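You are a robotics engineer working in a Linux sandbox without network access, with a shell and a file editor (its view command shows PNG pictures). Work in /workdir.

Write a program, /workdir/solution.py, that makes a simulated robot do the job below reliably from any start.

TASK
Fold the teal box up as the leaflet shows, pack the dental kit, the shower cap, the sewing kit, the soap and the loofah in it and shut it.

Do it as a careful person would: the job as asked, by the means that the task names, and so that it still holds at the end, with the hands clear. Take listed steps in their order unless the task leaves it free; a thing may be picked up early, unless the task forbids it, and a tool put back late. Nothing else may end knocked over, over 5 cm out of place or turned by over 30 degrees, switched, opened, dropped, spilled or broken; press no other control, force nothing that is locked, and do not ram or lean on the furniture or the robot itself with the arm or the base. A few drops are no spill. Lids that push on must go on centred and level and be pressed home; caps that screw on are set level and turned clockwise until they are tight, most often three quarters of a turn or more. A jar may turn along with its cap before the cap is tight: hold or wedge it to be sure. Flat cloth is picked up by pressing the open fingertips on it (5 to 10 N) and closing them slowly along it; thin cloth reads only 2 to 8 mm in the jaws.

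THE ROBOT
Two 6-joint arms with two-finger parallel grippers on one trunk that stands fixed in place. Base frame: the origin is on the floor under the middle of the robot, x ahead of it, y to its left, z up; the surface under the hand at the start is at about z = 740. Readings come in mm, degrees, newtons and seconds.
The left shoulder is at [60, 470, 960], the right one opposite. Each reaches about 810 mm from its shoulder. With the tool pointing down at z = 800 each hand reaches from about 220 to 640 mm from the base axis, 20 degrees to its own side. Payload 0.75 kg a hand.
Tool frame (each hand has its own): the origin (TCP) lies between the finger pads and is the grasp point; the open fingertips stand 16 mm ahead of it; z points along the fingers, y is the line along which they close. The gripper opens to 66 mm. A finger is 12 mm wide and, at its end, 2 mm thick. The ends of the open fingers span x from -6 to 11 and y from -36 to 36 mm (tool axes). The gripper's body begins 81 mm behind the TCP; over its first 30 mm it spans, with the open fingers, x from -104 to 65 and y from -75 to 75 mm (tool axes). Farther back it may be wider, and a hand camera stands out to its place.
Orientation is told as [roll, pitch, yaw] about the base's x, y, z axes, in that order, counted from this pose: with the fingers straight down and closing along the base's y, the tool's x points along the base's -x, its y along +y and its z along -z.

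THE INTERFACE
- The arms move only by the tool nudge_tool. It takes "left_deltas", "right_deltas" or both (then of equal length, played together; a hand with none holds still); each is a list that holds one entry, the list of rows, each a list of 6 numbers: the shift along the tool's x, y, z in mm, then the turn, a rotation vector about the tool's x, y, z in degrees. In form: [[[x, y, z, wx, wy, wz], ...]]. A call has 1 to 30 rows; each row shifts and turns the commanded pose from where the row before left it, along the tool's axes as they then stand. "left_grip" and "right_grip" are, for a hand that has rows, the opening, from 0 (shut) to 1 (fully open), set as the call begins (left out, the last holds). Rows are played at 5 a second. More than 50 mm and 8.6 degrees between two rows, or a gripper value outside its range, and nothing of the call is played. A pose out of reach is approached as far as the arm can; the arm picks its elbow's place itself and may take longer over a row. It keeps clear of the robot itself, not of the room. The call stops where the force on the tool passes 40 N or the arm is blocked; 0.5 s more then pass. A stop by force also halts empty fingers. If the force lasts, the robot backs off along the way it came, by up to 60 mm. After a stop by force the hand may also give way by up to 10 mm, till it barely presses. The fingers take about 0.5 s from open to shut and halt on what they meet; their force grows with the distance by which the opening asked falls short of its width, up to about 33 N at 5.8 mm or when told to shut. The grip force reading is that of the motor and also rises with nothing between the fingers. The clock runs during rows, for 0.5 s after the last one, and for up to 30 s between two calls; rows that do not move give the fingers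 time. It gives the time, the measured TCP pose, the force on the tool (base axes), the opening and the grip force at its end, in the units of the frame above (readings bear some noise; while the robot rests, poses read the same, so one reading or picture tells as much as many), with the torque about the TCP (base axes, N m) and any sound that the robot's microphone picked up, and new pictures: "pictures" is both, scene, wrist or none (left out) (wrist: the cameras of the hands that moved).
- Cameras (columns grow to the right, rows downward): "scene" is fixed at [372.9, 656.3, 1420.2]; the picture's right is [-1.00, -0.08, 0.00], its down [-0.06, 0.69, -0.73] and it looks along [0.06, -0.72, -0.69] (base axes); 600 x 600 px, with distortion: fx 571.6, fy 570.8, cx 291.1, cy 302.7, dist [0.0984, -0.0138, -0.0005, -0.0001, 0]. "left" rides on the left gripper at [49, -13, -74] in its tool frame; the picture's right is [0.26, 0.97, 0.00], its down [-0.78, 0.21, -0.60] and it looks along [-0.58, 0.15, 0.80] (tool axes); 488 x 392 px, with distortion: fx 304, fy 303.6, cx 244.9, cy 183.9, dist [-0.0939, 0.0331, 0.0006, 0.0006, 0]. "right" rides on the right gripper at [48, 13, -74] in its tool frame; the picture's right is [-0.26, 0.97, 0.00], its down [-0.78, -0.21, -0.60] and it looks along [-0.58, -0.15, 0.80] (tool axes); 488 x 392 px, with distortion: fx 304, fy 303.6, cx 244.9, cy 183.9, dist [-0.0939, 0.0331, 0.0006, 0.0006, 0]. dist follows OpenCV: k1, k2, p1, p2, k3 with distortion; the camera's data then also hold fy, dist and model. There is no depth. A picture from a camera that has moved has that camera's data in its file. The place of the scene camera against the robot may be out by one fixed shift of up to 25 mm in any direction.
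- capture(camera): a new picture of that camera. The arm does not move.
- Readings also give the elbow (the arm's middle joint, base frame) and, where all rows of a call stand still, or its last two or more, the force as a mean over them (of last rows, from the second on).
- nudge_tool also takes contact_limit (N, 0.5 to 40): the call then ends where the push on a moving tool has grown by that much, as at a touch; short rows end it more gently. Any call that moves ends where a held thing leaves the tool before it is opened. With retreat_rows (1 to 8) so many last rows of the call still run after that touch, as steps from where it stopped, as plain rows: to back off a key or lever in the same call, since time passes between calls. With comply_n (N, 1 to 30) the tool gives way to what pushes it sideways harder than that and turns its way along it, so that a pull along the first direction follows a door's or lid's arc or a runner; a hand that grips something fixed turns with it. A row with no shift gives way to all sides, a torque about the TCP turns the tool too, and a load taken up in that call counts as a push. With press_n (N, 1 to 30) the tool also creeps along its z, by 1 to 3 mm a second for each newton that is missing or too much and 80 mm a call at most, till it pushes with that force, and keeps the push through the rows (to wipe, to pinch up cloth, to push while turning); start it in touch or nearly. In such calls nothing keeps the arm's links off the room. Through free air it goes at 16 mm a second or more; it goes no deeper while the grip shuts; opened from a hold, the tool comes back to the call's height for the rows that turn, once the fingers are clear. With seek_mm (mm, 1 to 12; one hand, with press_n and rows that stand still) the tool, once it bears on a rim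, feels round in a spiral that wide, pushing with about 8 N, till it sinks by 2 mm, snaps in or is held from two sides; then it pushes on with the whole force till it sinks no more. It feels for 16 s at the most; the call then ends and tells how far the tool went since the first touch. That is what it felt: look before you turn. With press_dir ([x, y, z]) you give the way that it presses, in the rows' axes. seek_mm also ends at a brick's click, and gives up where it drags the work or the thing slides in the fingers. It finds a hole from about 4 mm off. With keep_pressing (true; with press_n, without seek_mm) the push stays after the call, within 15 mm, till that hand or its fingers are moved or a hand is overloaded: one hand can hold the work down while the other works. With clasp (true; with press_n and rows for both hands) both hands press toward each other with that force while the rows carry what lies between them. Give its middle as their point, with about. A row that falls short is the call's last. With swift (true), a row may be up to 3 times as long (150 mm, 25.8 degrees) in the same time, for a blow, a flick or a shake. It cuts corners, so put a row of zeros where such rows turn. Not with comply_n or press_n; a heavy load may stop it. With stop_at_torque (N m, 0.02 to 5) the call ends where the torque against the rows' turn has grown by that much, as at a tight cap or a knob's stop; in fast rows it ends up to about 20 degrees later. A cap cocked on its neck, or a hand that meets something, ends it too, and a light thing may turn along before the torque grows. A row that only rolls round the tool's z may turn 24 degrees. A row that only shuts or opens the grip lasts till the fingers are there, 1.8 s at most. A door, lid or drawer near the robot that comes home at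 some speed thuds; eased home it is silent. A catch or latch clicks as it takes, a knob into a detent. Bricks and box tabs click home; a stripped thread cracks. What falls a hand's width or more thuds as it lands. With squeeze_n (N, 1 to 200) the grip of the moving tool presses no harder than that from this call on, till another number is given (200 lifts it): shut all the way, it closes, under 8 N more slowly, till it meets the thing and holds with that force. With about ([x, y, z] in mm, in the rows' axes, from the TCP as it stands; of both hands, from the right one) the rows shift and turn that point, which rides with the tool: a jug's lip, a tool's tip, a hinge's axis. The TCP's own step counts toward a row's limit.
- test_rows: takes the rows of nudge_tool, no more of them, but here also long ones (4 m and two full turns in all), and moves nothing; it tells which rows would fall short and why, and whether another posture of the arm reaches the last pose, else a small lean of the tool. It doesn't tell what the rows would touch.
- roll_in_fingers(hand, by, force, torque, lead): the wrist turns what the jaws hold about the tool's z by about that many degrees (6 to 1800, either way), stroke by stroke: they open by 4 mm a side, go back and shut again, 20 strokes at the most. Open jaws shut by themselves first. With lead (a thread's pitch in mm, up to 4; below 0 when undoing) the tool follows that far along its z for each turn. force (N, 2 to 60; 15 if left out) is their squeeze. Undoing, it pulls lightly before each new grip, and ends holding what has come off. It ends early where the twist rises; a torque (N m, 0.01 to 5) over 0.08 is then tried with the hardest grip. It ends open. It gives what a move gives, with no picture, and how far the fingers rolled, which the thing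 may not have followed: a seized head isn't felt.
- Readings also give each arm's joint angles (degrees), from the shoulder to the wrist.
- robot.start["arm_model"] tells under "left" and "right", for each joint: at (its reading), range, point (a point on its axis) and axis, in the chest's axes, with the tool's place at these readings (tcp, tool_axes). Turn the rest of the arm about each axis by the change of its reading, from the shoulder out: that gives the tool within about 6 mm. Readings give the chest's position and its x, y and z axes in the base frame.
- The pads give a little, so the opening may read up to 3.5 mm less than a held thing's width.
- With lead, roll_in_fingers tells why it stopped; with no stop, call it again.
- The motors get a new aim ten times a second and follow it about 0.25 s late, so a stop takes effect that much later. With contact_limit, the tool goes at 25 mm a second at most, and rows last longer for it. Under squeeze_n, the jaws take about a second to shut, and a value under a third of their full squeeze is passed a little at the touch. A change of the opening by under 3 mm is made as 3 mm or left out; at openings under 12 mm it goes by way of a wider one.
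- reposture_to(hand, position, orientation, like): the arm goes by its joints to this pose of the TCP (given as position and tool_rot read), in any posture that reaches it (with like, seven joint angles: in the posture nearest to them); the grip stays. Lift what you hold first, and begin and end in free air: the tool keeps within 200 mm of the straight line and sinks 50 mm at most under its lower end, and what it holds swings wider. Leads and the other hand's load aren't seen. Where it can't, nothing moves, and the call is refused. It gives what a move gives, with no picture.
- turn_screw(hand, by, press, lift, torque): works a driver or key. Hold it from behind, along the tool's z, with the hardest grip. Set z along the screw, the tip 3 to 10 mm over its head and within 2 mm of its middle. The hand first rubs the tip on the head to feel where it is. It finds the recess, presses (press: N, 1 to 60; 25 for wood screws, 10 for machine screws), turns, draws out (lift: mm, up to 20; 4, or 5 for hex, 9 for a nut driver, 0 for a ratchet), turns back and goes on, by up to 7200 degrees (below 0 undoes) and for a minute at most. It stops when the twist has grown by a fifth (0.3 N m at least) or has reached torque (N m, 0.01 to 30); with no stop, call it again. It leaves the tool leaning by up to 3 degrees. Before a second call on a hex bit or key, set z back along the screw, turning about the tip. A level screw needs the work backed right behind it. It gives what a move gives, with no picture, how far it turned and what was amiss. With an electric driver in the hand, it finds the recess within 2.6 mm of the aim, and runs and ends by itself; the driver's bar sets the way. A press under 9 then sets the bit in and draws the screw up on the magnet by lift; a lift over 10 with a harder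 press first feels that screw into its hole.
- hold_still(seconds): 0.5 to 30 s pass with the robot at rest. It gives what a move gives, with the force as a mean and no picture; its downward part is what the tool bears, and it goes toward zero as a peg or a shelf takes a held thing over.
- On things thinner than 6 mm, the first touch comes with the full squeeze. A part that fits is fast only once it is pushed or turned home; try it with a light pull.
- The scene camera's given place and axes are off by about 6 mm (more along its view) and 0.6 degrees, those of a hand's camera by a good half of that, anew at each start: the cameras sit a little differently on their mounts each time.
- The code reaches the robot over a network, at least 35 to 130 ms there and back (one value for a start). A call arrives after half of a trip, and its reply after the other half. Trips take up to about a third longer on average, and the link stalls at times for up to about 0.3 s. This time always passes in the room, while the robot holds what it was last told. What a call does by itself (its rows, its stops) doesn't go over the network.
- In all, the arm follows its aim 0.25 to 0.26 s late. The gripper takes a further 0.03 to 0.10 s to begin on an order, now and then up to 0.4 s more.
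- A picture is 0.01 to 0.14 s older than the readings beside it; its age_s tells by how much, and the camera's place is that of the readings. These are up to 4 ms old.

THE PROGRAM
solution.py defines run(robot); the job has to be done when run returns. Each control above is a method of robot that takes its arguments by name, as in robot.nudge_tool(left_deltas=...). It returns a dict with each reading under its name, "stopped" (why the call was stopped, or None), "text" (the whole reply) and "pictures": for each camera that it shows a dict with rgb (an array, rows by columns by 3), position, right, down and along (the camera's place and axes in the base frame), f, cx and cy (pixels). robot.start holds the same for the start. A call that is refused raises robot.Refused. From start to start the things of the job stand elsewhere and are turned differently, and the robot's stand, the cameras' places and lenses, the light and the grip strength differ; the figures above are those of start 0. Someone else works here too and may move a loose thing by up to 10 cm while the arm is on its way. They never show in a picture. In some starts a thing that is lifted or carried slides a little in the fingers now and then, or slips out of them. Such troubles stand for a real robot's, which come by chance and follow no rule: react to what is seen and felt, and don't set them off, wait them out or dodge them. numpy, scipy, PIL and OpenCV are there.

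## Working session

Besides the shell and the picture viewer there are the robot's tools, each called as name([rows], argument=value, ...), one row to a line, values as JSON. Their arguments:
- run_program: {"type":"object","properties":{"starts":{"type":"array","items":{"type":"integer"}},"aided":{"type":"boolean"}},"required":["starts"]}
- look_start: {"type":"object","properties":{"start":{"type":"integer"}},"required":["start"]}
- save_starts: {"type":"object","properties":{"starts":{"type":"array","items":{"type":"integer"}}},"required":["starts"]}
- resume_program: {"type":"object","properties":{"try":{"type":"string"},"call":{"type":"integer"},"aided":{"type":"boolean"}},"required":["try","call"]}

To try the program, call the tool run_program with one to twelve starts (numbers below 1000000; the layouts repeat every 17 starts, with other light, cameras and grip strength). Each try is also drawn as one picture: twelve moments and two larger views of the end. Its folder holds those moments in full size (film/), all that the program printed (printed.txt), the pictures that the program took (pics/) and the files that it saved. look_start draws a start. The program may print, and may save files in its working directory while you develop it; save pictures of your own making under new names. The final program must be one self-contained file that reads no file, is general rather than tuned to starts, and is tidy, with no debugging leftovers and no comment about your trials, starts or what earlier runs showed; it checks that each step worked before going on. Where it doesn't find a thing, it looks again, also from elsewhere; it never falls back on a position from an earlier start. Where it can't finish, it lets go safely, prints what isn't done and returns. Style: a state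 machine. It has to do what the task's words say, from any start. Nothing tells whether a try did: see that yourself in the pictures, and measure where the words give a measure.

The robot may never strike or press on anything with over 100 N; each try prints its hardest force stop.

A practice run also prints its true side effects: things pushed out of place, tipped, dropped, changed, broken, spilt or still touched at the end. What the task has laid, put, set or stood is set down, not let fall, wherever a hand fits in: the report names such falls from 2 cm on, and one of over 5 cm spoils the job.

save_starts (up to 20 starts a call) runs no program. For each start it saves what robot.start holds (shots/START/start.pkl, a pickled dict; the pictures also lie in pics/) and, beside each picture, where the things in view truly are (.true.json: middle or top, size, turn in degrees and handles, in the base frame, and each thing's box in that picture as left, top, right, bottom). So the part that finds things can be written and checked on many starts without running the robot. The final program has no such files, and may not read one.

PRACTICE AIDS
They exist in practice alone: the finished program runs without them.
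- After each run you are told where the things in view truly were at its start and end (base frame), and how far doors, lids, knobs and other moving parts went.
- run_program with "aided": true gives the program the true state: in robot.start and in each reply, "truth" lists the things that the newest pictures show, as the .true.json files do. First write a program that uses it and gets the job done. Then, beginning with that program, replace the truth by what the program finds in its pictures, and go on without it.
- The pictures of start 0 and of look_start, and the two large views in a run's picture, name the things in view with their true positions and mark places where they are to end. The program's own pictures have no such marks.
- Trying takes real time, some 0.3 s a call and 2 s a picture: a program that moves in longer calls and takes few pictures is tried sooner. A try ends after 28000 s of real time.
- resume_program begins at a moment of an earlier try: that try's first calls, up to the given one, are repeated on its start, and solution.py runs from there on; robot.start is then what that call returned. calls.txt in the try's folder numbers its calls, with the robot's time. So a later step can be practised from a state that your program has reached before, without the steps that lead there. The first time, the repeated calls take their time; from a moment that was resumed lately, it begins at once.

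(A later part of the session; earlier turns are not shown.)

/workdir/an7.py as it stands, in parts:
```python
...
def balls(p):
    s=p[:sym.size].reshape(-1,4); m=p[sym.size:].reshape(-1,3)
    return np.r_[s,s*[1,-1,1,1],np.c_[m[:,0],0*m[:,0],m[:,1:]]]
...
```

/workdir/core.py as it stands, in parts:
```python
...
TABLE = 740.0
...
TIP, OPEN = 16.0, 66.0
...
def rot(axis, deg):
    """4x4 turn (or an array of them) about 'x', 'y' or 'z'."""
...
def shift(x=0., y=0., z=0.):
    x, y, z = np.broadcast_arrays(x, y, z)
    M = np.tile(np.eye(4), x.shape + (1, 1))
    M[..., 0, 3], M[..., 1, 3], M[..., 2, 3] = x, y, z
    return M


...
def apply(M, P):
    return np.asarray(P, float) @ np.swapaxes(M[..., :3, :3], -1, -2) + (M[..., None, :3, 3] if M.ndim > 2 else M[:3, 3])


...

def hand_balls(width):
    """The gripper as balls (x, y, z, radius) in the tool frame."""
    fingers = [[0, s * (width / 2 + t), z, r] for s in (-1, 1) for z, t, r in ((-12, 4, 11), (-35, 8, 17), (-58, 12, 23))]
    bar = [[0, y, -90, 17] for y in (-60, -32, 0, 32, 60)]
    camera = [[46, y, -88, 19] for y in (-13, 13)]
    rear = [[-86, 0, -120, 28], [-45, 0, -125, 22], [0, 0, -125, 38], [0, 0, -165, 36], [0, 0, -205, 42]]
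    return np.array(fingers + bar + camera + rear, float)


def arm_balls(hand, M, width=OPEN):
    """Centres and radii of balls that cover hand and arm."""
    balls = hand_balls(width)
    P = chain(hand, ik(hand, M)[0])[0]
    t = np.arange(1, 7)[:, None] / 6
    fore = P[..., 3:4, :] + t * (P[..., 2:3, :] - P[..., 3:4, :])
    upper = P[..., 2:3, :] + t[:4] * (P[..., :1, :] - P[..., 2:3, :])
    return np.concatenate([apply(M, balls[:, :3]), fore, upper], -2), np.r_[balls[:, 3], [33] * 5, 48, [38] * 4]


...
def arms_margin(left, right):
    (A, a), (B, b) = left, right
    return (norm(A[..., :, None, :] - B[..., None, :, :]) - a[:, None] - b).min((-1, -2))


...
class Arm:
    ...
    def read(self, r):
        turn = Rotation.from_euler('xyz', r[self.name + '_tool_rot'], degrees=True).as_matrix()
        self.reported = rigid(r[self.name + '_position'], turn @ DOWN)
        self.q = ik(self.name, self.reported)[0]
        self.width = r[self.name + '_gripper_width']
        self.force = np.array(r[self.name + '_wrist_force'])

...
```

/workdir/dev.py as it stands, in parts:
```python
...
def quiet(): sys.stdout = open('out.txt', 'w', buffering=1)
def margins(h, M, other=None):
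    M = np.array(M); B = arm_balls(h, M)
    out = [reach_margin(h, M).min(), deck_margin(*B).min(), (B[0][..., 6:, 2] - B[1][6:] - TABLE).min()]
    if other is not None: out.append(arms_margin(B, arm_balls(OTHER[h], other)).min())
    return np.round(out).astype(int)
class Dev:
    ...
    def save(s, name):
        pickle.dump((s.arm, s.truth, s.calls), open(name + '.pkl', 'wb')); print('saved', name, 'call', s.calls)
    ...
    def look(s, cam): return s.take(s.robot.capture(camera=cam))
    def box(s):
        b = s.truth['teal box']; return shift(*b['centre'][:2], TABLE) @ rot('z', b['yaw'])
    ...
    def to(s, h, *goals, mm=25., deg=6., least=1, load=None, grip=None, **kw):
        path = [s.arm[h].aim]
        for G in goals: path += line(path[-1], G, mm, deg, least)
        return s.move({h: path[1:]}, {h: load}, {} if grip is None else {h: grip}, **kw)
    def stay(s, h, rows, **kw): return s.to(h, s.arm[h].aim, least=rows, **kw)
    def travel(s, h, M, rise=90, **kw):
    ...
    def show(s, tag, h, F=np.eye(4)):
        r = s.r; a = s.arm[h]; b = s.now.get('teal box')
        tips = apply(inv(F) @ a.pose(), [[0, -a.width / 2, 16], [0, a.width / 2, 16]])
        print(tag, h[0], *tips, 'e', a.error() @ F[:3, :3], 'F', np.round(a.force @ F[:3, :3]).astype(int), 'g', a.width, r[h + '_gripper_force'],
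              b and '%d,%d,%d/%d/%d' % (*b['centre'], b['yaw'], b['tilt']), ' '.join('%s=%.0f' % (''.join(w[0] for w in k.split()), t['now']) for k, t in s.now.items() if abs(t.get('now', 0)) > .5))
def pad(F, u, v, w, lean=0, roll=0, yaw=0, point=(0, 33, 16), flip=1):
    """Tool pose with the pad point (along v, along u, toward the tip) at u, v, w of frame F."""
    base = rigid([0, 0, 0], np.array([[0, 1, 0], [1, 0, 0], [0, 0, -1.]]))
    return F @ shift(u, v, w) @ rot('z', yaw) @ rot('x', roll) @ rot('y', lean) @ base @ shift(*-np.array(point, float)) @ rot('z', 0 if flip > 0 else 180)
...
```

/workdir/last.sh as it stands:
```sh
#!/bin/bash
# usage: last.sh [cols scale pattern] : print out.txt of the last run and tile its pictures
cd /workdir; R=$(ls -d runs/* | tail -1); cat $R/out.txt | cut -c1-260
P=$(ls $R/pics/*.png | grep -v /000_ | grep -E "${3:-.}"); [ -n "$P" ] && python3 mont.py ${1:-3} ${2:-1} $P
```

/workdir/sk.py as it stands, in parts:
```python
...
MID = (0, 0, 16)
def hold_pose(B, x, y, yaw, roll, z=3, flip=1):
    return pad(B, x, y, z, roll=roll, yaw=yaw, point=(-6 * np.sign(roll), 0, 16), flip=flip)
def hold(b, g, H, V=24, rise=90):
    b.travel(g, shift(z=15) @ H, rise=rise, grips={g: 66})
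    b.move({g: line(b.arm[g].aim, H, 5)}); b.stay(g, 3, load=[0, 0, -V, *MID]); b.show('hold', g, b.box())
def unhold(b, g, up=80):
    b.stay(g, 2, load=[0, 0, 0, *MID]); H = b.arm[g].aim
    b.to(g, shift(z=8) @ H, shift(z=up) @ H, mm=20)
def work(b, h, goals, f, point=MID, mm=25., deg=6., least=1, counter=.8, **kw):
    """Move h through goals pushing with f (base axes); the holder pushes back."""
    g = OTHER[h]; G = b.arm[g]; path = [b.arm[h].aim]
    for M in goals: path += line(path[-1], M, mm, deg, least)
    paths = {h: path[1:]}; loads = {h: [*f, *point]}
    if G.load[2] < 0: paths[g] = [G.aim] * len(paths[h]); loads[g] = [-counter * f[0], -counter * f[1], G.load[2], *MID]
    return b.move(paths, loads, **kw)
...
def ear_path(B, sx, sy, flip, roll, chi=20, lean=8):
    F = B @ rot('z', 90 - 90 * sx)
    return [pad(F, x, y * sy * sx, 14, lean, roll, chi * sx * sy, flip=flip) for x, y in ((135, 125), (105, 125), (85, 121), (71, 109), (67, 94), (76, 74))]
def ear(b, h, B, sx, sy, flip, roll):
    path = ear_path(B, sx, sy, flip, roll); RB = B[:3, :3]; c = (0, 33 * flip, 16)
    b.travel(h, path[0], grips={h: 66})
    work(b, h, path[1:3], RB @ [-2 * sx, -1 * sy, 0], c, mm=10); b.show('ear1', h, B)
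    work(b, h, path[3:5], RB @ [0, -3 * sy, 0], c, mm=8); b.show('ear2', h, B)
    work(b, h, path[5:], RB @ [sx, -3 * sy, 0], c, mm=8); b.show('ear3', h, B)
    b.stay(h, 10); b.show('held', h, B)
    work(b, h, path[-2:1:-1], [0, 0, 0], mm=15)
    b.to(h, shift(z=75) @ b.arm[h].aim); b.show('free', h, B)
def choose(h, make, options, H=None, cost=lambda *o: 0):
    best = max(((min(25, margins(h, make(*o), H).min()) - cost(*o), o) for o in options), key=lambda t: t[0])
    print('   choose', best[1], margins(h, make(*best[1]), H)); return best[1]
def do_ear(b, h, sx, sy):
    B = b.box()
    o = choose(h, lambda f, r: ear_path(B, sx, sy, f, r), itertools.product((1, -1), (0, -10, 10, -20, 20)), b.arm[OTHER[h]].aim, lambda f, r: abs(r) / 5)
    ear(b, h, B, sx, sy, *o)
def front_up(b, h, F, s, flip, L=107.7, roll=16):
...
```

View /workdir/start0/pics/000_scene.png

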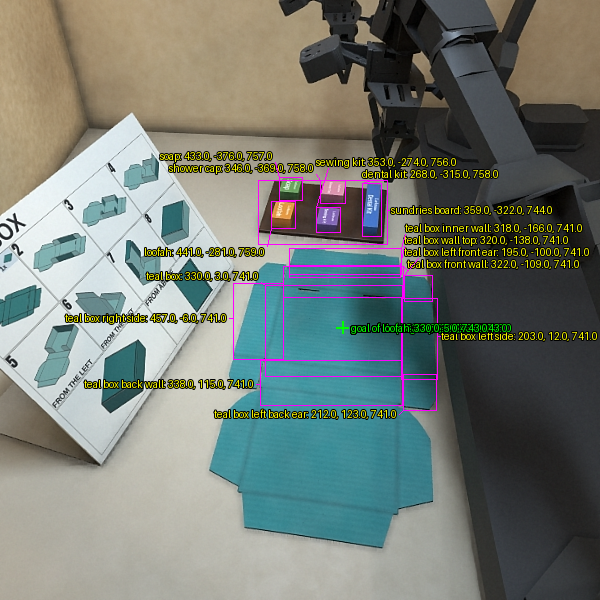

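```bash
cd /workdir && cat runs/031_start7/out.txt | cut -c1-220; cat an7.py; ls runs | tail -8; ls v
```

```text
   arrive r [ 0.3 -0.4 -0.2] [0.3 1.4 5.2]
   arrive l [-0.8 -1.   0.7] [ 0.5  2.  -4.5]
hold l [34.3 49.8  3.5] [-31.7  50.4   3.6] e [ 1.4  0.8 -1.5] F [ 3 -8 22] g 66.0 0.1 379,52,741/13/0 rs=77 ls=76 rbe=-1
   choose (1, 0) [64 54 98 45]
   arrive r [-0.7 -0.1  0.4] [0.  1.8 5.4]
ear1 r [-22.3 -95.2  24.5] [ -83.6 -117.8   15.3] e [1.4 3.2 1.3] F [-8 -5  2] g 66.0 0.0 378,53,741/13/0 lfe=35 rs=77 ls=79 rbe=-1
ear2 r [ -5.9 -66.2  25.6] [-67.2 -88.5  16. ] e [-0.3  5.3  2.2] F [-7 -8  2] g 66.0 0.1 378,53,741/13/0 lfe=103 ls=83 rs=77 rbe=-1
ear3 r [-16.2 -45.3  25.2] [-77.2 -68.4  15.9] e [-1.4  5.9  1.9] F [-7 -8  2] g 66.0 0.0 378,53,741/13/0 lfe=146 ls=68 rs=77 rbe=-1
held r [-16.1 -45.1  25.2] [-77.2 -68.2  15.9] e [-1.4  6.1  1.9] F [-7 -9  3] g 66.0 0.0 378,53,741/13/0 lfe=146 ls=68 rs=77 rbe=-1
free r [-22.  -97.5  95.6] [ -83.4 -120.1   87.1] e [ 1.7  1.2 -2.2] F [ 0  0 -5] g 66.0 0.1 378,53,741/13/0 lfe=81 rs=77 rbe=-1 ls=64
   choose (1, 20) [  4 111  87  67]
   arrive r [1.5 1.6 1.9] [0.8 1.9 5. ]
ear1 r [  19.4 -100.    18.5] [  82.  -119.1    9.6] e [-2.9  1.8 -4.3] F [13  6 -5] g 66.0 0.0 378,53,741/13/0 rfe=36 rs=79 rbe=-1 ls=64
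ear2 r [  0.4 -67.9  24.3] [ 63.1 -86.6  15.5] e [-3.9  7.   1.6] F [-9 -7  2] g 66.0 0.1 378,53,741/13/0 rfe=102 rs=75 lfe=81 rbe=-1 ls=64
ear3 r [ 10.  -49.2  24.5] [ 72.7 -68.   16. ] e [-3.4  5.6  1.9] F [-11  -8   3] g 66.0 0.1 378,53,741/13/0 rfe=135 rs=74 rbe=-1 ls=64
held r [ 10.2 -49.   24.3] [ 72.9 -67.7  16. ] e [-3.2  5.9  1.8] F [-12  -7   2] g 66.0 0.1 378,53,741/13/0 rfe=136 rs=74 rbe=-1 ls=64
free r [  22.5 -103.9   93.7] [  84.9 -123.4   84.9] e [ 0.1 -2.2 -4. ] F [ 0  0 -4] g 66.0 0.1 378,53,741/13/0 rfe=75 rs=72 rbe=-1 ls=64
saved ears1 call 60
   arrive l [ 1.8  0.6 -0.3] [ 1.3  3.  -5.2]
   arrive r [-1.8  0.6 -1.2] [-0.7  0.3  3.1]
hold r [-30.1 -45.3   4.6] [ 35.9 -45.4   4.7] e [ 2.9 -1.  -0.3] F [ 2  2 26] g 66.0 0.1 378,54,741/13/0 rfe=75 lfe=81 rs=72 ls=64
   choose (1, 0) [32  1 98 38]
   >> left hand out of reach, approached as far as the arm can: row 28 (row 28: the arm would meet the robot's body; short by 21.0 mm and 0.0 degrees)
from dev import *
import re, glob, core, collections
log,two=pickle.load(open(sorted(glob.glob('runs/03*/log.pkl'))[-1],'rb'))
def parse(path,t,d):
    m=re.search(r'\(row (\d+): ([^;]*); short by ([\d.]+)',t)
    why[m and m[2]]+=1
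    if m and 'meet' in m[2] and int(m[1])>3: return shift(*(np.array(d)*float(m[3])))@path[int(m[1])-1]
why=collections.Counter()
D=[(h,parse(p,t,(1,0,0))) for h,p,t in log]; D=[d for d in D if d[1] is not None]
W=[(L,parse(p,t,(0,-1,0))) for L,p,t in two]; W=[w for w in W if w[1] is not None]
print(why,len(D),len(W))
M=np.array([d[1] for d in D]); A=np.array([w[0] for w in W]); Bm=np.array([w[1] for w in W])
print('old deck',np.percentile([deck_margin(*arm_balls(h,m)) for h,m in D],[0,5,25,50,75,95,100]))
print('old two',np.percentile(arms_margin(arm_balls('left',A),arm_balls('right',Bm)),[0,5,25,50,75,95,100]))
sym=np.array([[0,37,-5,9],[0,41,-30,15],[10,47,-52,18],[-10,47,-52,18],[14,58,-72,16],[-14,58,-72,16],[0,62,-92,17],[0,30,-92,20],[46,13,-88,19]],float)
mid=np.array([[-86,-112,28],[-45,-125,22],[0,-125,38],[0,-165,36],[0,-205,42]],float)
def balls(p):
    s=p[:sym.size].reshape(-1,4); m=p[sym.size:].reshape(-1,3)
    return np.r_[s,s*[1,-1,1,1],np.c_[m[:,0],0*m[:,0],m[:,1:]]]
p0=np.r_[sym.ravel(),mid.ravel()]
def res(p):
    b=balls(p); e=deck_margin(apply(M,b[:,:3]),b[:,3]); f=arms_margin((apply(A,b[:,:3]),b[:,3]),(apply(Bm,b[:,:3]),b[:,3]))-10
    return e,f
def cost(p):
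    e=np.concatenate(res(p)); return np.r_[np.where(e>0,2*e,e),(p-p0)/3]
r=least_squares(cost,p0,loss='soft_l1',f_scale=3)
print(np.round(r.x[:sym.size].reshape(-1,4)).astype(int).tolist(),np.round(r.x[sym.size:].reshape(-1,3)).astype(int).tolist())
for e in res(r.x): print(np.percentile(e,[0,1,5,25,50,75,95,99,100]))
026_start7
027_start7
028_start7
029_start4
029_start7
030_start7
031_start7
032_start7
a.png
all0.png
all1.png
all2.png
```

```bash
cd /workdir && ls runs/031_start7 && grep -rl welcome runs/*/*.txt runs/*/*.json 2>/dev/null | head; grep -rh welcome runs/*/*.txt 2>/dev/null | cut -c1-300 | head; cat shots/7/pics/000_scene.true.json | cut -c1-1500
```

```text
calls.txt
ears1.pkl
film
film.png
out.txt
printed.txt
solution.py
{"time_s": 0.0, "things": [{"name": "teal box", "centre": [379.0, 50.0, 741.0], "size": [203.0, 173.0, 3.0], "yaw": 11.0, "tilt": 0, "foot_top_z": [740.0, 743.0], "box": [227, 281, 347, 370]}, {"name": "dental kit", "centre": [334.0, -379.0, 758.0], "size": [150.0, 28.0, 20.0], "yaw": 101.0, "tilt": 0, "foot_top_z": [748.0, 768.0]}, {"name": "teal box inside", "top": [379.0, 52.0, 743.0], "size": [176.0, 136.0], "yaw": 11.0}, {"name": "shower cap", "centre": [424.0, -411.0, 758.0], "size": [50.0, 46.0, 20.0], "yaw": 101.0, "tilt": 0, "foot_top_z": [748.0, 768.0], "box": [331, 155, 342, 176]}, {"name": "sewing kit", "centre": [406.0, -317.0, 756.0], "size": [56.0, 40.0, 17.0], "yaw": 101.0, "tilt": 0, "foot_top_z": [748.0, 765.0], "box": [326, 181, 346, 204]}, {"name": "soap", "centre": [510.0, -395.0, 757.0], "size": [54.0, 40.0, 19.0], "yaw": 101.0, "tilt": 0, "foot_top_z": [748.0, 767.0]}, {"name": "loofah", "centre": [492.0, -300.0, 759.0], "size": [56.0, 38.0, 22.0], "yaw": 101.0, "tilt": 0, "foot_top_z": [748.0, 770.0], "box": [289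, 175, 310, 200]}, {"name": "teal box left front ear", "centre": [277.0, -85.0, 741.0], "handles": [[292.0, -105.0, 741.0]], "moves": "turns", "axis": [-0.98, -0.2, 0.0], "pivot": [271.0, -57.0, 741.0], "now": -0.0, "shut_open": [90.0, 0.0], "box": [349, 273, 367, 297]}, {"name": "teal box left side", "centre": [255.0, 25.0, 741.0], "moves": "turns", "axis": [-0.2, 0.98, 0.0], "pivot": [280.0, 30.0, 741.0], "now": 0.0, "shut_open": [90.0, 0.0],
```

```bash
cd /workdir && cat dv.py mont.py an3.py; python3 -c "
import pickle
s=pickle.load(open('shots/7/start.pkl','rb')); print(s.keys()); print(s['text'][:1500])"
```

```text
import json, pickle, numpy as np, cv2
from PIL import Image
def loadpic(path):
    c=json.load(open(path.replace('.png','.json'))); c={k:(np.array(v) if isinstance(v,list) else v) for k,v in c.items()}
    c['rgb']=np.array(Image.open(path).convert('RGB')); return c
def proj(c,P):
    d=np.asarray(P,float)-c['position']; z=d@c['along']; x=d@c['right']/z; y=d@c['down']/z
    k1,k2,p1,p2,k3=c.get('dist',[0]*5); r=x*x+y*y; g=1+r*(k1+r*(k2+r*k3))
    return np.stack([c['cx']+c['f']*(x*g+2*p1*x*y+p2*(r+2*x*x)), c['cy']+c.get('fy',c['f'])*(y*g+p1*(r+2*y*y)+2*p2*x*y)],-1)
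def rect(c,cx,cy,yaw,xr,yr,s=3,z=743):
    a=np.radians(yaw); X,Y=np.meshgrid(np.arange(xr[0],xr[1],1/s),np.arange(yr[1],yr[0],-1/s))
    P=np.stack([cx+X*np.cos(a)-Y*np.sin(a),cy+X*np.sin(a)+Y*np.cos(a),0*X+z],-1)
    uv=proj(c,P).astype(np.float32)
    im=cv2.remap(c['rgb'],uv[...,0],uv[...,1],cv2.INTER_CUBIC)
    return im
def grid(im,xr,yr,s,step=20):
    im=im.copy()
    for x in range(int(np.ceil(xr[0]/step))*step,xr[1],step):
        for y in range(int(np.ceil(yr[0]/step))*step,yr[1],step):
            cv2.circle(im,(int((x-xr[0])*s),int((yr[1]-y)*s)),1,(255,0,0),-1)
        cv2.putText(im,str(x),(int((x-xr[0])*s)-10,10),0,0.35,(255,0,0))
    for y in range(int(np.ceil(yr[0]/step))*step,yr[1],step):
        cv2.putText(im,str(y),(0,int((yr[1]-y)*s)+3),0,0.35,(255,0,0))
    return im
import sys
from PIL import Image, ImageDraw
def mont(files, out, cols=3, scale=1.0):
    ims=[Image.open(f).convert('RGB') for f in files]
    w=int(max(i.width for i in ims)*scale); h=int(max(i.height for i in ims)*scale)
    rows=(len(ims)+cols-1)//cols
    W=Image.new('RGB',(w*cols,h*rows))
    for k,(f,i) in enumerate(zip(files,ims)):
        i=i.resize((int(i.width*scale),int(i.height*scale)),Image.LANCZOS)
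        ImageDraw.Draw(i).text((4,4),f.split('/')[-1],fill=(255,255,0))
        W.paste(i,((k%cols)*w,(k//cols)*h))
    W.save(out)
if __name__=='__main__':
    mont(sys.argv[3:], 'v/a.png', int(sys.argv[1]), float(sys.argv[2]))
from an2 import *
out=pickle.load(open('fit2.pkl','rb'))
logs={s:pickle.load(open(f'runs/005_start{s}/log.pkl','rb')) for s in (0,7)}
def play(s,h):
    L=[l for l in logs[s] if l['h']==h]; q=np.array([ik(h,l['pose'])[0] for l in L]); b=np.zeros(6); o={}
    for k in range(len(L)):
        d=q[k]-q[k-1] if k else 0*q[0]
        b=np.clip(b+d/.3,-1,1); o[tuple(L[k]['pose'][:3,3])]=b.copy()
    return o
segres={}
for s in (0,7):
  for h in SH:
    pl=play(s,h)
    D=[(l,o,ik(h,l['pose'])[0]) for s_,l,o in out if s_==s and l['h']==h]
    G=[grav(h,q) for _,_,q in D]; Bk=[pl[tuple(l['pose'][:3,3])] for l,_,_ in D]
    def model(x,k):
        l,o,q=D[k]; dq=x[:6]+x[6:12]*G[k]+x[12:18]*Bk[k]
        true=fk(h,q+dq)@inv(fk(h,q))@l['pose']
        return true,setT(l['pic'],true@X(x[18:24])@inv(l['pose'])@camT(l['pic'])), l['box']@X([x[24],x[25],0,0,0,x[26]])
    for name,sg in (('off',[2]*6+[1e-3]*12),('off+flex',[2]*6+[0,.1,.3,2,2,2]+[1e-3]*6),('all',[2]*6+[0,.1,.3,2,2,2]+[.5]*6)):
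        sig=np.maximum(1e-3,np.r_[sg,2,2,2,.3,.3,.3,.3,.3,.3]); x=np.zeros(27)
        obs=[o[1:4] for _,o,_ in D]
        for it in range(2):
            def res(x):
                r=[]
                for k in range(len(D)):
                    _,c,B=model(x,k); ok,u,n=obs[k]; r.append(((proj(c,ap(B,P[ok]))-u[ok])*n[ok]).sum(1)*.2)
                return np.r_[np.concatenate(r),x/sig]
            r=least_squares(res,x,loss='soft_l1',f_scale=.15,x_scale=sig,max_nfev=12); x=r.x
            obs=[search(model(x,k)[1],ap(model(x,k)[2],P),N@model(x,k)[2][:3,:3].T,6) for k in range(len(D))]
        print(s,h,name,'med %.2f 90%% %.2f'%tuple(np.percentile(abs(r.fun[:-27])*5,[50,90])),x[:6],x[6:12] if name!='off' else '',x[12:18] if name=='all' else '',x[18:24],x[24:])
    for k in range(len(D)):
        _,c,B=model(x,k); ok,u,n=obs[k]; W=ap(B,P[ok]); Nw=N[ok]@B[:3,:3].T
        e=((u[ok]-proj(c,W))*n[ok]).sum(1)/((proj(c,W+Nw)-proj(c,W))*n[ok]).sum(1)
        for i,v in zip(I[ok],e): segres.setdefault(int(i[0]),[]).append((i[1],v))
segs=[(a,b) for poly in (half,slot) for a,b in zip(poly[:-1],poly[1:])]
for k,v in sorted(segres.items()):
    v=np.array(v); print(segs[k],len(v),'%.1f %.1f'%(np.median(v[v[:,0]<=np.median(v[:,0]),1]),np.median(v[v[:,0]>=np.median(v[:,0]),1])))
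dict_keys(['stopped', 'text', 'time', 'left_position', 'left_tool_rot', 'left_wrist_force', 'left_wrist_torque', 'left_gripper_width', 'left_gripper_force', 'left_joint angles', 'left_elbow', 'right_position', 'right_tool_rot', 'right_wrist_force', 'right_wrist_torque', 'right_gripper_width', 'right_gripper_force', 'right_joint angles', 'right_elbow', 'chest position', 'chest axes', 'pictures', 'arm_model'])
time: 0.0
left_position: [283.6, -39.3, 943.6]
left_tool_rot: [1.0, 0.6, -0.3]
left_wrist_force: [0.6, -0.9, 0.0]
left_wrist_torque: [0.05, 0.01, 0.02]
left_gripper_width: 66.0
left_gripper_force: 0.0
left_joint angles: [66.2, 47.5, 0.0, 37.9, 0.2, 95.8, 65.9]
left_elbow: [165.0, 230.9, 1119.1]
right_position: [270.4, -384.7, 1023.2]
right_tool_rot: [-0.4, 0.8, 0.0]
right_wrist_force: [0.2, 0.2, -0.4]
right_wrist_torque: [-0.01, -0.02, -0.03]
right_gripper_width: 66.0
right_gripper_force: 0.1
right_joint angles: [22.1, -24.1, 0.0, 120.9, -0.1, 84.1, 22.0]
right_elbow: [-2.9, -496.1, 1258.1]
chest position: [0.0, 0.1, 959.9]
chest axes: [[1.0, 0.0, 0.0], [0.0, 1.0, 0.0], [0.0, 0.0, 1.0]]
```

```bash
cd /workdir && python3 - <<'E'
s=open('core.py').read()
a=s.index('def hand_balls'); b=s.index('def arm_balls')
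s=s[:a]+'''HALF_HAND = np.array([[0, 35, 3, 11], [15, 55, -13, 0], [24, 56, -45, 5], [-25, 55, -39, 3], [27, 69, -77, 0], [-17, 69, -74, 5],
                      [-3, 73, -91, 8], [0, 28, -90, 8], [0, 42, -35, 12], [54, 21, -84, 6]], float)
HAND_BALLS = np.r_[HALF_HAND, HALF_HAND * [1, -1, 1, 1],
                   [[-96, 0, -115, 21], [-60, 0, -125, 14], [-25, 0, -141, 11], [0, 0, -125, 20], [2, 0, -166, 34], [1, 0, -206, 30]]]


'''+s[b:]
s=s.replace('def arm_balls(hand, M, width=OPEN):','def arm_balls(hand, M):').replace('    balls = hand_balls(width)\n','').replace('apply(M, balls[:, :3])','apply(M, HAND_BALLS[:, :3])').replace('np.r_[balls[:, 3],','np.r_[HAND_BALLS[:, 3],')
s=s.replace("- a[:, None] - b).min((-1, -2))","- a[:, None] - b).min((-1, -2)) - 10")
open('core.py','w').write(s)
s=open('dev.py').read()
s=s.replace("(B[0][..., 6:, 2] - B[1][6:] - TABLE).min()]","(B[0][..., 20:, 2] - B[1][20:] - TABLE).min()]")
open('dev.py','w').write(s)
s=open('sk.py').read()
s=s.replace("((135, 125), (105, 125), (85, 121), (71, 109), (67, 94), (76, 74))","((128, 122), (105, 122), (85, 120), (71, 109), (67, 94), (68, 74))")
s=s.replace("RB @ [sx, -3 * sy, 0]","RB @ [0, -2 * sy, 0]")
s=s.replace("work(b, h, path[-2:1:-1], [0, 0, 0], mm=15)","work(b, h, [shift(*RB @ [-4 * sx, 0, 0]) @ path[-2], path[-3], path[-4]], [0, 0, 0], mm=15)")
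open('sk.py','w').write(s)
E
cat > solution.py <<'E'
import sys; sys.path.insert(0, '/workdir')
from sk import *
def run(robot):
    quiet()
    b = Dev(robot, state=pickle.load(open('/workdir/runs/031_start7/ears1.pkl', 'rb')))
    B = b.box()
    b.travel('left', pad(B, 0, 200, 120, roll=-10, point=MID))
    B = b.box()
    hold(b, 'right', hold_pose(B, 0, -50, 0, 20))
    do_ear(b, 'left', -1, 1); do_ear(b, 'left', 1, 1)
    unhold(b, 'right'); b.save('ears2')
    B = b.box()
    b.travel('right', pad(B, -50, -200, 120, roll=10, point=MID))
    hold(b, 'left', hold_pose(B, 0, 55, 0, -20, flip=-1))
    F = b.box() @ rot('z', -90) @ shift(86.5, 0, 0)
    o = choose('right', lambda s, f: [pad(F, 110, 0, 0, 7, 3 * s, -10 * s, flip=f), pad(F, 0, 0, 42, 15, -16 * s, 10 * s, flip=f)], itertools.product((1, -1), (1, -1)), b.arm['left'].aim)
    b.save('front0')
    front_up(b, 'right', F, *o); b.save('front1')
    b.look('left'); b.look('right'); b.look('scene')
E
python3 - <<'E'
import sys; sys.path.insert(0,'/workdir')
from sk import *
B=shift(378,54,740)@rot('z',13)
H=hold_pose(B,0,-50,0,20)
for sx in (-1,1):
  for f in (1,-1):
    for r in (-20,-10,0,10,20): print(sx,f,r,margins('left',ear_path(B,sx,1,f,r),H),end=' | ')
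    print()
E
```

```text
-1 1 -20 [ 16  -1 130   8] | -1 1 -10 [ 22   1 136  19] | -1 1 0 [ 36   3 127  25] | -1 1 10 [ 29   5 109  39] | -1 1 20 [-1  4 86 56] | 
-1 -1 -20 [68 -4 86 -1] | -1 -1 -10 [ 85  -3 109   8] | -1 -1 0 [ 68  -1 127  27] | -1 -1 10 [ 29   2 136  42] | -1 -1 20 [ -1   3 130  55] | 
1 1 -20 [ 47 143 130  55] | 1 1 -10 [ 85 153 136  42] | 1 1 0 [ 71 147 127  27] | 1 1 10 [ 51 137 109   8] | 1 1 20 [ 25 122  86  -1] | 
1 -1 -20 [ 47 143  86  56] | 1 -1 -10 [ 44 153 109  39] | 1 -1 0 [ 21 147 127  25] | 1 -1 10 [  7 137 136  19] | 1 -1 20 [ -2 122 130   8] | 
```

```bash
cd /workdir && sed -i 's/((128, 122), (105, 122)/((123, 118), (105, 120)/' sk.py && sed -i 's/lambda f, r: abs(r) \/ 5)/lambda f, r: abs(r) \/ 8)/' sk.py
```

```text
(no output)
```

resume_program(try="runs/031_start7", call=60, aided=true)

```text
start 7: the program crashed; ended at 149 s after 5 calls; force stops 1, the hardest at 48 N; side effects: welcome is still touched; welcome left back ear is still touched; picture: runs/033_start7/film.png
truly, at the start (base frame, mm): teal box middle [379.0, 50.0, 741.0], turned 11.0 degrees; dental kit middle [334.0, -379.0, 758.0], turned 101.0 degrees; teal box inside top [379.0, 52.0, 743.0], turned 11.0 degrees; shower cap middle [424.0, -411.0, 758.0], turned 101.0 degrees; sewing kit middle [406.0, -317.0, 756.0], turned 101.0 degrees; soap middle [510.0, -395.0, 757.0], turned 101.0 degrees; loofah middle [492.0, -300.0, 759.0], turned 101.0 degrees; teal box left front ear middle [277.0, -85.0, 741.0], turned to -0.0 degrees (shut 90.0, open 0.0); teal box left side middle [255.0, 25.0, 741.0], turned to 0.0 degrees (shut 90.0, open 0.0); teal box front wall middle [402.0, -60.0, 741.0], turned to -0.0 degrees (shut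 90.0, open 0.0); teal box wall top middle [407.0, -88.0, 741.0], turned to -0.0 degrees (shut 90.0, open 0.0); teal box inner wall middle [413.0, -116.0, 741.0], turned to -0.0 degrees (shut 90.0, open 0.0); teal box left back ear middle [233.0, 135.0, 741.0], turned to 0.0 degrees (shut 90.0, open 0.0); teal box back wall middle [357.0, 160.0, 741.0], turned to -0.0 degrees (shut 90.0, open 0.0); teal box right front ear middle [526.0, -35.0, 741.0], turned to -0.0 degrees (shut 90.0, open 0.0); teal box right side middle [504.0, 75.0, 741.0], turned to 0.0 degrees (shut 90.0, open 0.0)
truly, at the end (base frame, mm): teal box middle [378.0, 54.0, 741.0], turned 13.0 degrees; dental kit middle [334.0, -379.0, 758.0], turned 101.0 degrees; teal box inside top [378.0, 56.0, 743.0], turned 13.0 degrees; sewing kit middle [406.0, -317.0, 756.0], turned 101.0 degrees; soap middle [510.0, -395.0, 757.0], turned 101.0 degrees; loofah middle [492.0, -300.0, 759.0], turned 101.0 degrees; teal box left back ear middle [239.0, 137.0, 761.0], turned to -3.7 degrees (shut 90.0, open 0.0); teal box front wall middle [403.0, -56.0, 742.0], turned to 0.0 degrees (shut 90.0, open 0.0); teal box right front ear middle [478.0, -16.0, 774.0], turned to 75.1 degrees (shut 90.0, open 0.0); teal box wall top middle [409.0, -84.0, 742.0], turned to -0.0 degrees (shut 90.0, open 0.0); teal box left front ear middle [307.0, -52.0, 779.0], turned to 81.3 degrees (shut 90.0, open 0.0); teal box left side middle [264.0, 28.0, 762.0], turned to 54.7 degrees (shut 90.0, open 0.0); teal box back wall middle [353.0, 163.0, 741.0], turned to 0.0 degrees (shut 90.0, open 0.0); teal box right side middle [485.0, 78.0, 766.0], turned to 72.2 degrees (shut 90.0, open 0.0); teal box inner wall middle [415.0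, -111.0, 742.0], turned to -0.0 degrees (shut 90.0, open 0.0); teal box left lid wing middle [215.0, 245.0, 742.0], turned to 0.0 degrees (shut 90.0, open 0.0)
truly, parts that move: teal box left front ear turns from 90 (shut) to 0 (open) degrees: -0 at the start, -0 to 146.1 on the way, 81.3 at the end; teal box left side turns from 90 (shut) to 0 (open) degrees: 0 at the start, 0 to 83 on the way, 54.7 at the end; teal box front wall turns from 90 (shut) to 0 (open) degrees: -0 at the start, -0 to -0 on the way, 0 at the end; teal box wall top turns from 90 (shut) to 0 (open) degrees: -0 at the start, -0 to -0 on the way, -0 at the end; teal box inner wall turns from 90 (shut) to 0 (open) degrees: -0 at the start, -0 to -0 on the way, -0 at the end; teal box left back ear turns from 90 (shut) to 0 (open) degrees: 0 at the start, -3.7 to 0 on the way, -3.7 at the end; teal box back wall turns from 90 (shut) to 0 (open) degrees: -0 at the start, -0 to -0 on the way, 0 at the end; teal box right front ear turns from 90 (shut) to 0 (open) degrees: -0 at the start, -1.1 to 135.7 on the way, 75.1 at the end
Traceback (most recent call last):
  File "solution.py", line 10, in run
    do_ear(b, 'left', -1, 1); do_ear(b, 'left', 1, 1)
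    ~~~~~~^^^^^^^^^^^^^^^^^^
  File "/workdir/sk.py", line 64, in do_ear
    ear(b, h, B, sx, sy, *o)
    ~~~^^^^^^^^^^^^^^^^^^^^^
  File "/workdir/sk.py", line 51, in ear
    b.travel(h, path[0], grips={h: 66})
    ~~~~~~~~^^^^^^^^^^^^^^^^^^^^^^^^^^^
  File "/workdir/dev.py", line 70, in travel
    s.move({h: path[1:]}, **kw); print('   arrive', h[0], a.error(), a.bias); s.learn(h)
    ~~~~~~^^^^^^^^^^^^^^^^^^^^^
  File "/workdir/dev.py", line 55, in move
    raise Blocked(r['stopped'])
core.Blocked: stopped in row 28 (left hand): the force on the tool passed its limit at 48 N (the readings are from after the stop); the commanded pose is now the measured one
```

```bash
cd /workdir && ./last.sh 3 1
```

```text
   arrive l [ 1.8  1.1 -0. ] [ 1.3  3.  -5.2]
   arrive r [-0.3 -0.6 -1.9] [-0.7  0.3  3.1]
hold r [-32.9 -43.5   4.4] [ 33.1 -43.5   4.3] e [ 0.1  0.9 -0.6] F [-2 -1 26] g 66.0 0.1 378,54,741/13/0 rfe=75 lfe=81 rs=72 ls=64
   choose (1, 0) [ 38   9 127  25]
   >> stopped in row 28 (left hand): the force on the tool passed its limit at 48 N (the readings are from after the stop); the commanded pose is now the measured onels: cannot access 'runs/033_start7/pics/*.png': No such file or directory
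```

```bash
cd /workdir && sed -i 's/((123, 118), (105, 120)/((135, 122), (105, 122)/' sk.py && cat > solution.py <<'E'
import sys; sys.path.insert(0, '/workdir')
from sk import *
def run(robot):
    quiet()
    b = Dev(robot, state=pickle.load(open('/workdir/runs/031_start7/ears1.pkl', 'rb')))
    B = b.box()
    hold(b, 'left', hold_pose(B, 0, 55, 0, -20, flip=-1))
    F = b.box() @ rot('z', -90) @ shift(86.5, 0, 0)
    o = choose('right', lambda s, f: [pad(F, 110, 0, 0, 7, 3 * s, -10 * s, flip=f), pad(F, 0, 0, 42, 15, -16 * s, 10 * s, flip=f)], itertools.product((1, -1), (1, -1)), b.arm['left'].aim)
    b.save('front0')
    front_up(b, 'right', F, *o); b.save('front1')
    b.look('left'); b.look('right'); b.look('scene')
E
```

```text
(no output)
```

resume_program(try="runs/031_start7", call=60, aided=true)

```text
start 7: the program ran to its end; ended at 164 s after 20 calls; force stops 0; side effects: welcome is still touched; picture: runs/034_start7/film.png
truly, at the start (base frame, mm): teal box middle [379.0, 50.0, 741.0], turned 11.0 degrees; dental kit middle [334.0, -379.0, 758.0], turned 101.0 degrees; teal box inside top [379.0, 52.0, 743.0], turned 11.0 degrees; shower cap middle [424.0, -411.0, 758.0], turned 101.0 degrees; sewing kit middle [406.0, -317.0, 756.0], turned 101.0 degrees; soap middle [510.0, -395.0, 757.0], turned 101.0 degrees; loofah middle [492.0, -300.0, 759.0], turned 101.0 degrees; teal box left front ear middle [277.0, -85.0, 741.0], turned to -0.0 degrees (shut 90.0, open 0.0); teal box left side middle [255.0, 25.0, 741.0], turned to 0.0 degrees (shut 90.0, open 0.0); teal box front wall middle [402.0, -60.0, 741.0], turned to -0.0 degrees (shut 90.0, open 0.0); teal box wall top middle [407.0, -88.0, 741.0], turned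 to -0.0 degrees (shut 90.0, open 0.0); teal box inner wall middle [413.0, -116.0, 741.0], turned to -0.0 degrees (shut 90.0, open 0.0); teal box left back ear middle [233.0, 135.0, 741.0], turned to 0.0 degrees (shut 90.0, open 0.0); teal box back wall middle [357.0, 160.0, 741.0], turned to -0.0 degrees (shut 90.0, open 0.0); teal box right front ear middle [526.0, -35.0, 741.0], turned to -0.0 degrees (shut 90.0, open 0.0); teal box right side middle [504.0, 75.0, 741.0], turned to 0.0 degrees (shut 90.0, open 0.0)
truly, at the end (base frame, mm): teal box middle [378.0, 54.0, 741.0], turned 13.0 degrees; dental kit middle [334.0, -379.0, 758.0], turned 101.0 degrees; teal box inside top [377.0, 56.0, 743.0], turned 13.0 degrees; shower cap middle [424.0, -411.0, 758.0], turned 101.0 degrees; sewing kit middle [406.0, -317.0, 756.0], turned 101.0 degrees; soap middle [510.0, -395.0, 757.0], turned 101.0 degrees; loofah middle [492.0, -300.0, 759.0], turned 101.0 degrees; teal box back wall middle [353.0, 163.0, 741.0], turned to 0.0 degrees (shut 90.0, open 0.0); teal box inner wall middle [408.0, -78.0, 808.0], turned to 1.4 degrees (shut 90.0, open 0.0); teal box wall top middle [404.0, -62.0, 785.0], turned to 1.1 degrees (shut 90.0, open 0.0); teal box right side middle [486.0, 79.0, 765.0], turned to 68.2 degrees (shut 90.0, open 0.0); teal box right back ear middle [461.0, 188.0, 765.0], turned to -1.0 degrees (shut 90.0, open 0.0); teal box left side middle [268.0, 29.0, 765.0], turned to 64.0 degrees (shut 90.0, open 0.0); teal box left back ear middle [243.0, 138.0, 764.0], turned to -0.0 degrees (shut 90.0, open 0.0); teal box front wall middle [400.0, -46.0, 762.0], turned to 52.9 degrees (shut 90.0, open 0.0); teal box left front ear middle [313.0, -51.0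, 777.0], turned to 81.3 degrees (shut 90.0, open 0.0)
truly, parts that move: teal box left front ear turns from 90 (shut) to 0 (open) degrees: -0 at the start, -0 to 109.9 on the way, 81.3 at the end; teal box left side turns from 90 (shut) to 0 (open) degrees: 0 at the start, 0 to 64.3 on the way, 64 at the end; teal box front wall turns from 90 (shut) to 0 (open) degrees: -0 at the start, -0 to 98 on the way, 52.9 at the end; teal box wall top turns from 90 (shut) to 0 (open) degrees: -0 at the start, -0 to 12.2 on the way, 1.1 at the end; teal box inner wall turns from 90 (shut) to 0 (open) degrees: -0 at the start, -0 to 11 on the way, 1.4 at the end; teal box left back ear turns from 90 (shut) to 0 (open) degrees: 0 at the start, 0 to 0 on the way, -0 at the end; teal box back wall turns from 90 (shut) to 0 (open) degrees: -0 at the start, -0 to -0 on the way, 0 at the end; teal box right front ear turns from 90 (shut) to 0 (open) degrees: -0 at the start, -0 to 117.1 on the way, 75.1 at the end
```

```bash
cd /workdir && ./last.sh 3 1
```

```text
   arrive l [-0.   0.9  0.8] [ 1.3  3.  -5.2]
hold l [35.9 47.9  3.6] [-30.1  48.1   3.6] e [ 2.9 -1.3 -1.5] F [ 1 -4 21] g 66.0 0.1 378,54,741/13/0 rfe=75 rs=72 rbe=-1 ls=64
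   choose (-1, -1) [ 61 141 108  23]
saved front0 call 63
   arrive r [-0.9  0.2 -1.3] [-0.7  0.3  3.1]
table r [113.2  -5.2   0.8] [ 48.5 -15.2   8.6] e [-0.6  1.2  0.4] F [ 1  0 12] g 66.0 0.0 377,54,741/13/0 lfe=81 rs=72 rfe=75 rbe=-1 ls=64
edge r [110.3  -4.9   0.9] [ 45.4 -13.9   9. ] e [3.2 2.1 0.2] F [11 -9 12] g 66.0 0.1 377,54,741/13/0 lfe=81 rs=72 rfe=75 rbe=-1 ls=64
roll r [107.3  -4.9   2.1] [ 42.9 -16.5  10.6] e [0.4 1.4 1.1] F [2 6 2] g 66.0 0.1 377,54,741/13/0 fw=1 lfe=81 rs=72 rfe=75 rbe=-1 ls=64
roll r [107.3  -4.9   3.4] [ 43.  -17.5  11.7] e [0.3 1.3 1.6] F [3 4 2] g 66.0 0.0 377,54,741/13/0 fw=2 lfe=81 rs=72 rfe=75 rbe=-1 ls=64
walk r [108.1  -3.5   3.4] [43.3  5.9 11.6] e [1.6 2.5 0.4] F [12 -9  5] g 66.0 0.3 378,54,741/13/0 fw=2 rfe=75 lfe=81 rs=72 rbe=-1 ls=64
th r [102.6  -3.4  32.4] [40.3  1.7 53.6] e [ 6.2  2.6 -3.8] F [ 4  0 -7] g 66.0 0.1 378,54,741/13/0 iw=6 wt=7 fw=11 lfe=81 rfe=75 rs=72 rbe=-1 ls=64
th r [85.6 -2.2 60.7] [23.4  2.9 82. ] e [ 4.7  3.8 -1.9] F [ 4  0 -4] g 66.0 0.0 378,54,741/13/0 iw=11 wt=12 fw=25 lfe=81 rfe=75 rs=72 rbe=-1 ls=64
mid r [51.  -4.  55.5] [-12.7  -8.2  72. ] e [1.  2.1 0.5] F [ 8 -7  1] g 66.0 0.0 378,54,741/13/0 iw=9 wt=10 fw=46 lfe=81 rfe=75 rs=72 rbe=-1 ls=64
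up r [-3.7 -4.6 46.5] [-67.2  -9.5  63.8] e [-3.4  1.2  4.8] F [14 -9  5] g 66.0 0.0 378,54,741/13/0 iw=1 wt=1 fw=97 lfe=107 rfe=116 rs=70 rbe=-1 ls=64
held r [-4.2 -4.7 46.5] [-67.8  -9.5  63.8] e [-3.9  1.1  4.8] F [12 -7  5] g 66.0 0.0 378,54,741/13/0 iw=1 wt=1 fw=98 lfe=110 rfe=117 rs=68 ls=64 rbe=-1
back r [56.5 -4.2 47. ] [-7.3 -8.6 63.3] e [ 1.4  2.  -3.1] F [-7  7 -4] g 66.0 0.1 378,54,741/13/0 iw=1 wt=1 fw=53 lfe=81 rfe=75 rs=68 rbe=-1 ls=64
free r [ 90.1  -5.4 132.6] [ 26.2  -9.9 148.6] e [-0.1  0.8 -2.5] F [-1  0 -5] g 66.0 0.0 378,54,741/13/0 iw=1 wt=1 rs=68 rbe=-1 ls=64 fw=53 lfe=81
saved front1 call 77
```

```bash
cd /workdir && cat >> sk.py <<'E'
def roll_over(b, h, F, roll, flip):
    R = F[:3, :3]; c = (0, -34, 16); fl = np.array([flip, flip, 1])
    def at(u, w, lean=0): return pad(F, u, 0, w, lean, roll, 0, c, flip)
    b.travel(h, at(75, 75), rise=115, grips={h: 66})
    for pts, f in (([(40, 72), (10, 80)], [-2, 0, 0]), ([(-12, 82), (-28, 74)], [-4, 0, -2]), ([(-38, 58)], [-2, 0, -5]), ([(-39, 44)], [0, 0, -6]), ([(-33, 30)], [3, 0, -5])):
        work(b, h, [at(*p) for p in pts], R @ f, c * fl, mm=8); b.show('over', h, F)
    b.save('over'); b.look('scene'); b.look(OTHER[h])
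    for g, w in ((45, 24), (28, 20), (14, 18), (0, 18)):
        work(b, h, [pad(F, -3.4, 0, w, 0, roll, 0, MID, flip)], [0, 0, 0], least=4, grips={h: g}); b.show('pinch', h, F)
    b.look(OTHER[h]); b.save('pinched')
    b.stay(h, 4, load=[0, 0, -12, *MID]); b.show('down', h, F)
    b.stay(h, 4, load=[0, 0, 0, *MID], grip=50); b.show('open', h, F)
    b.to(h, shift(z=80) @ b.arm[h].aim); b.show('free', h, F)
E
cat > solution.py <<'E'
import sys; sys.path.insert(0, '/workdir')
from sk import *
def run(robot):
    quiet()
    b = Dev(robot, state=pickle.load(open('/workdir/runs/034_start7/front1.pkl', 'rb')))
    F = b.box() @ rot('z', -90) @ shift(86.5, 0, 0)
    roll_over(b, 'right', F, 5, -1); b.save('rolled')
    b.look('left'); b.look('right'); b.look('scene')
E
```

```text
(no output)
```

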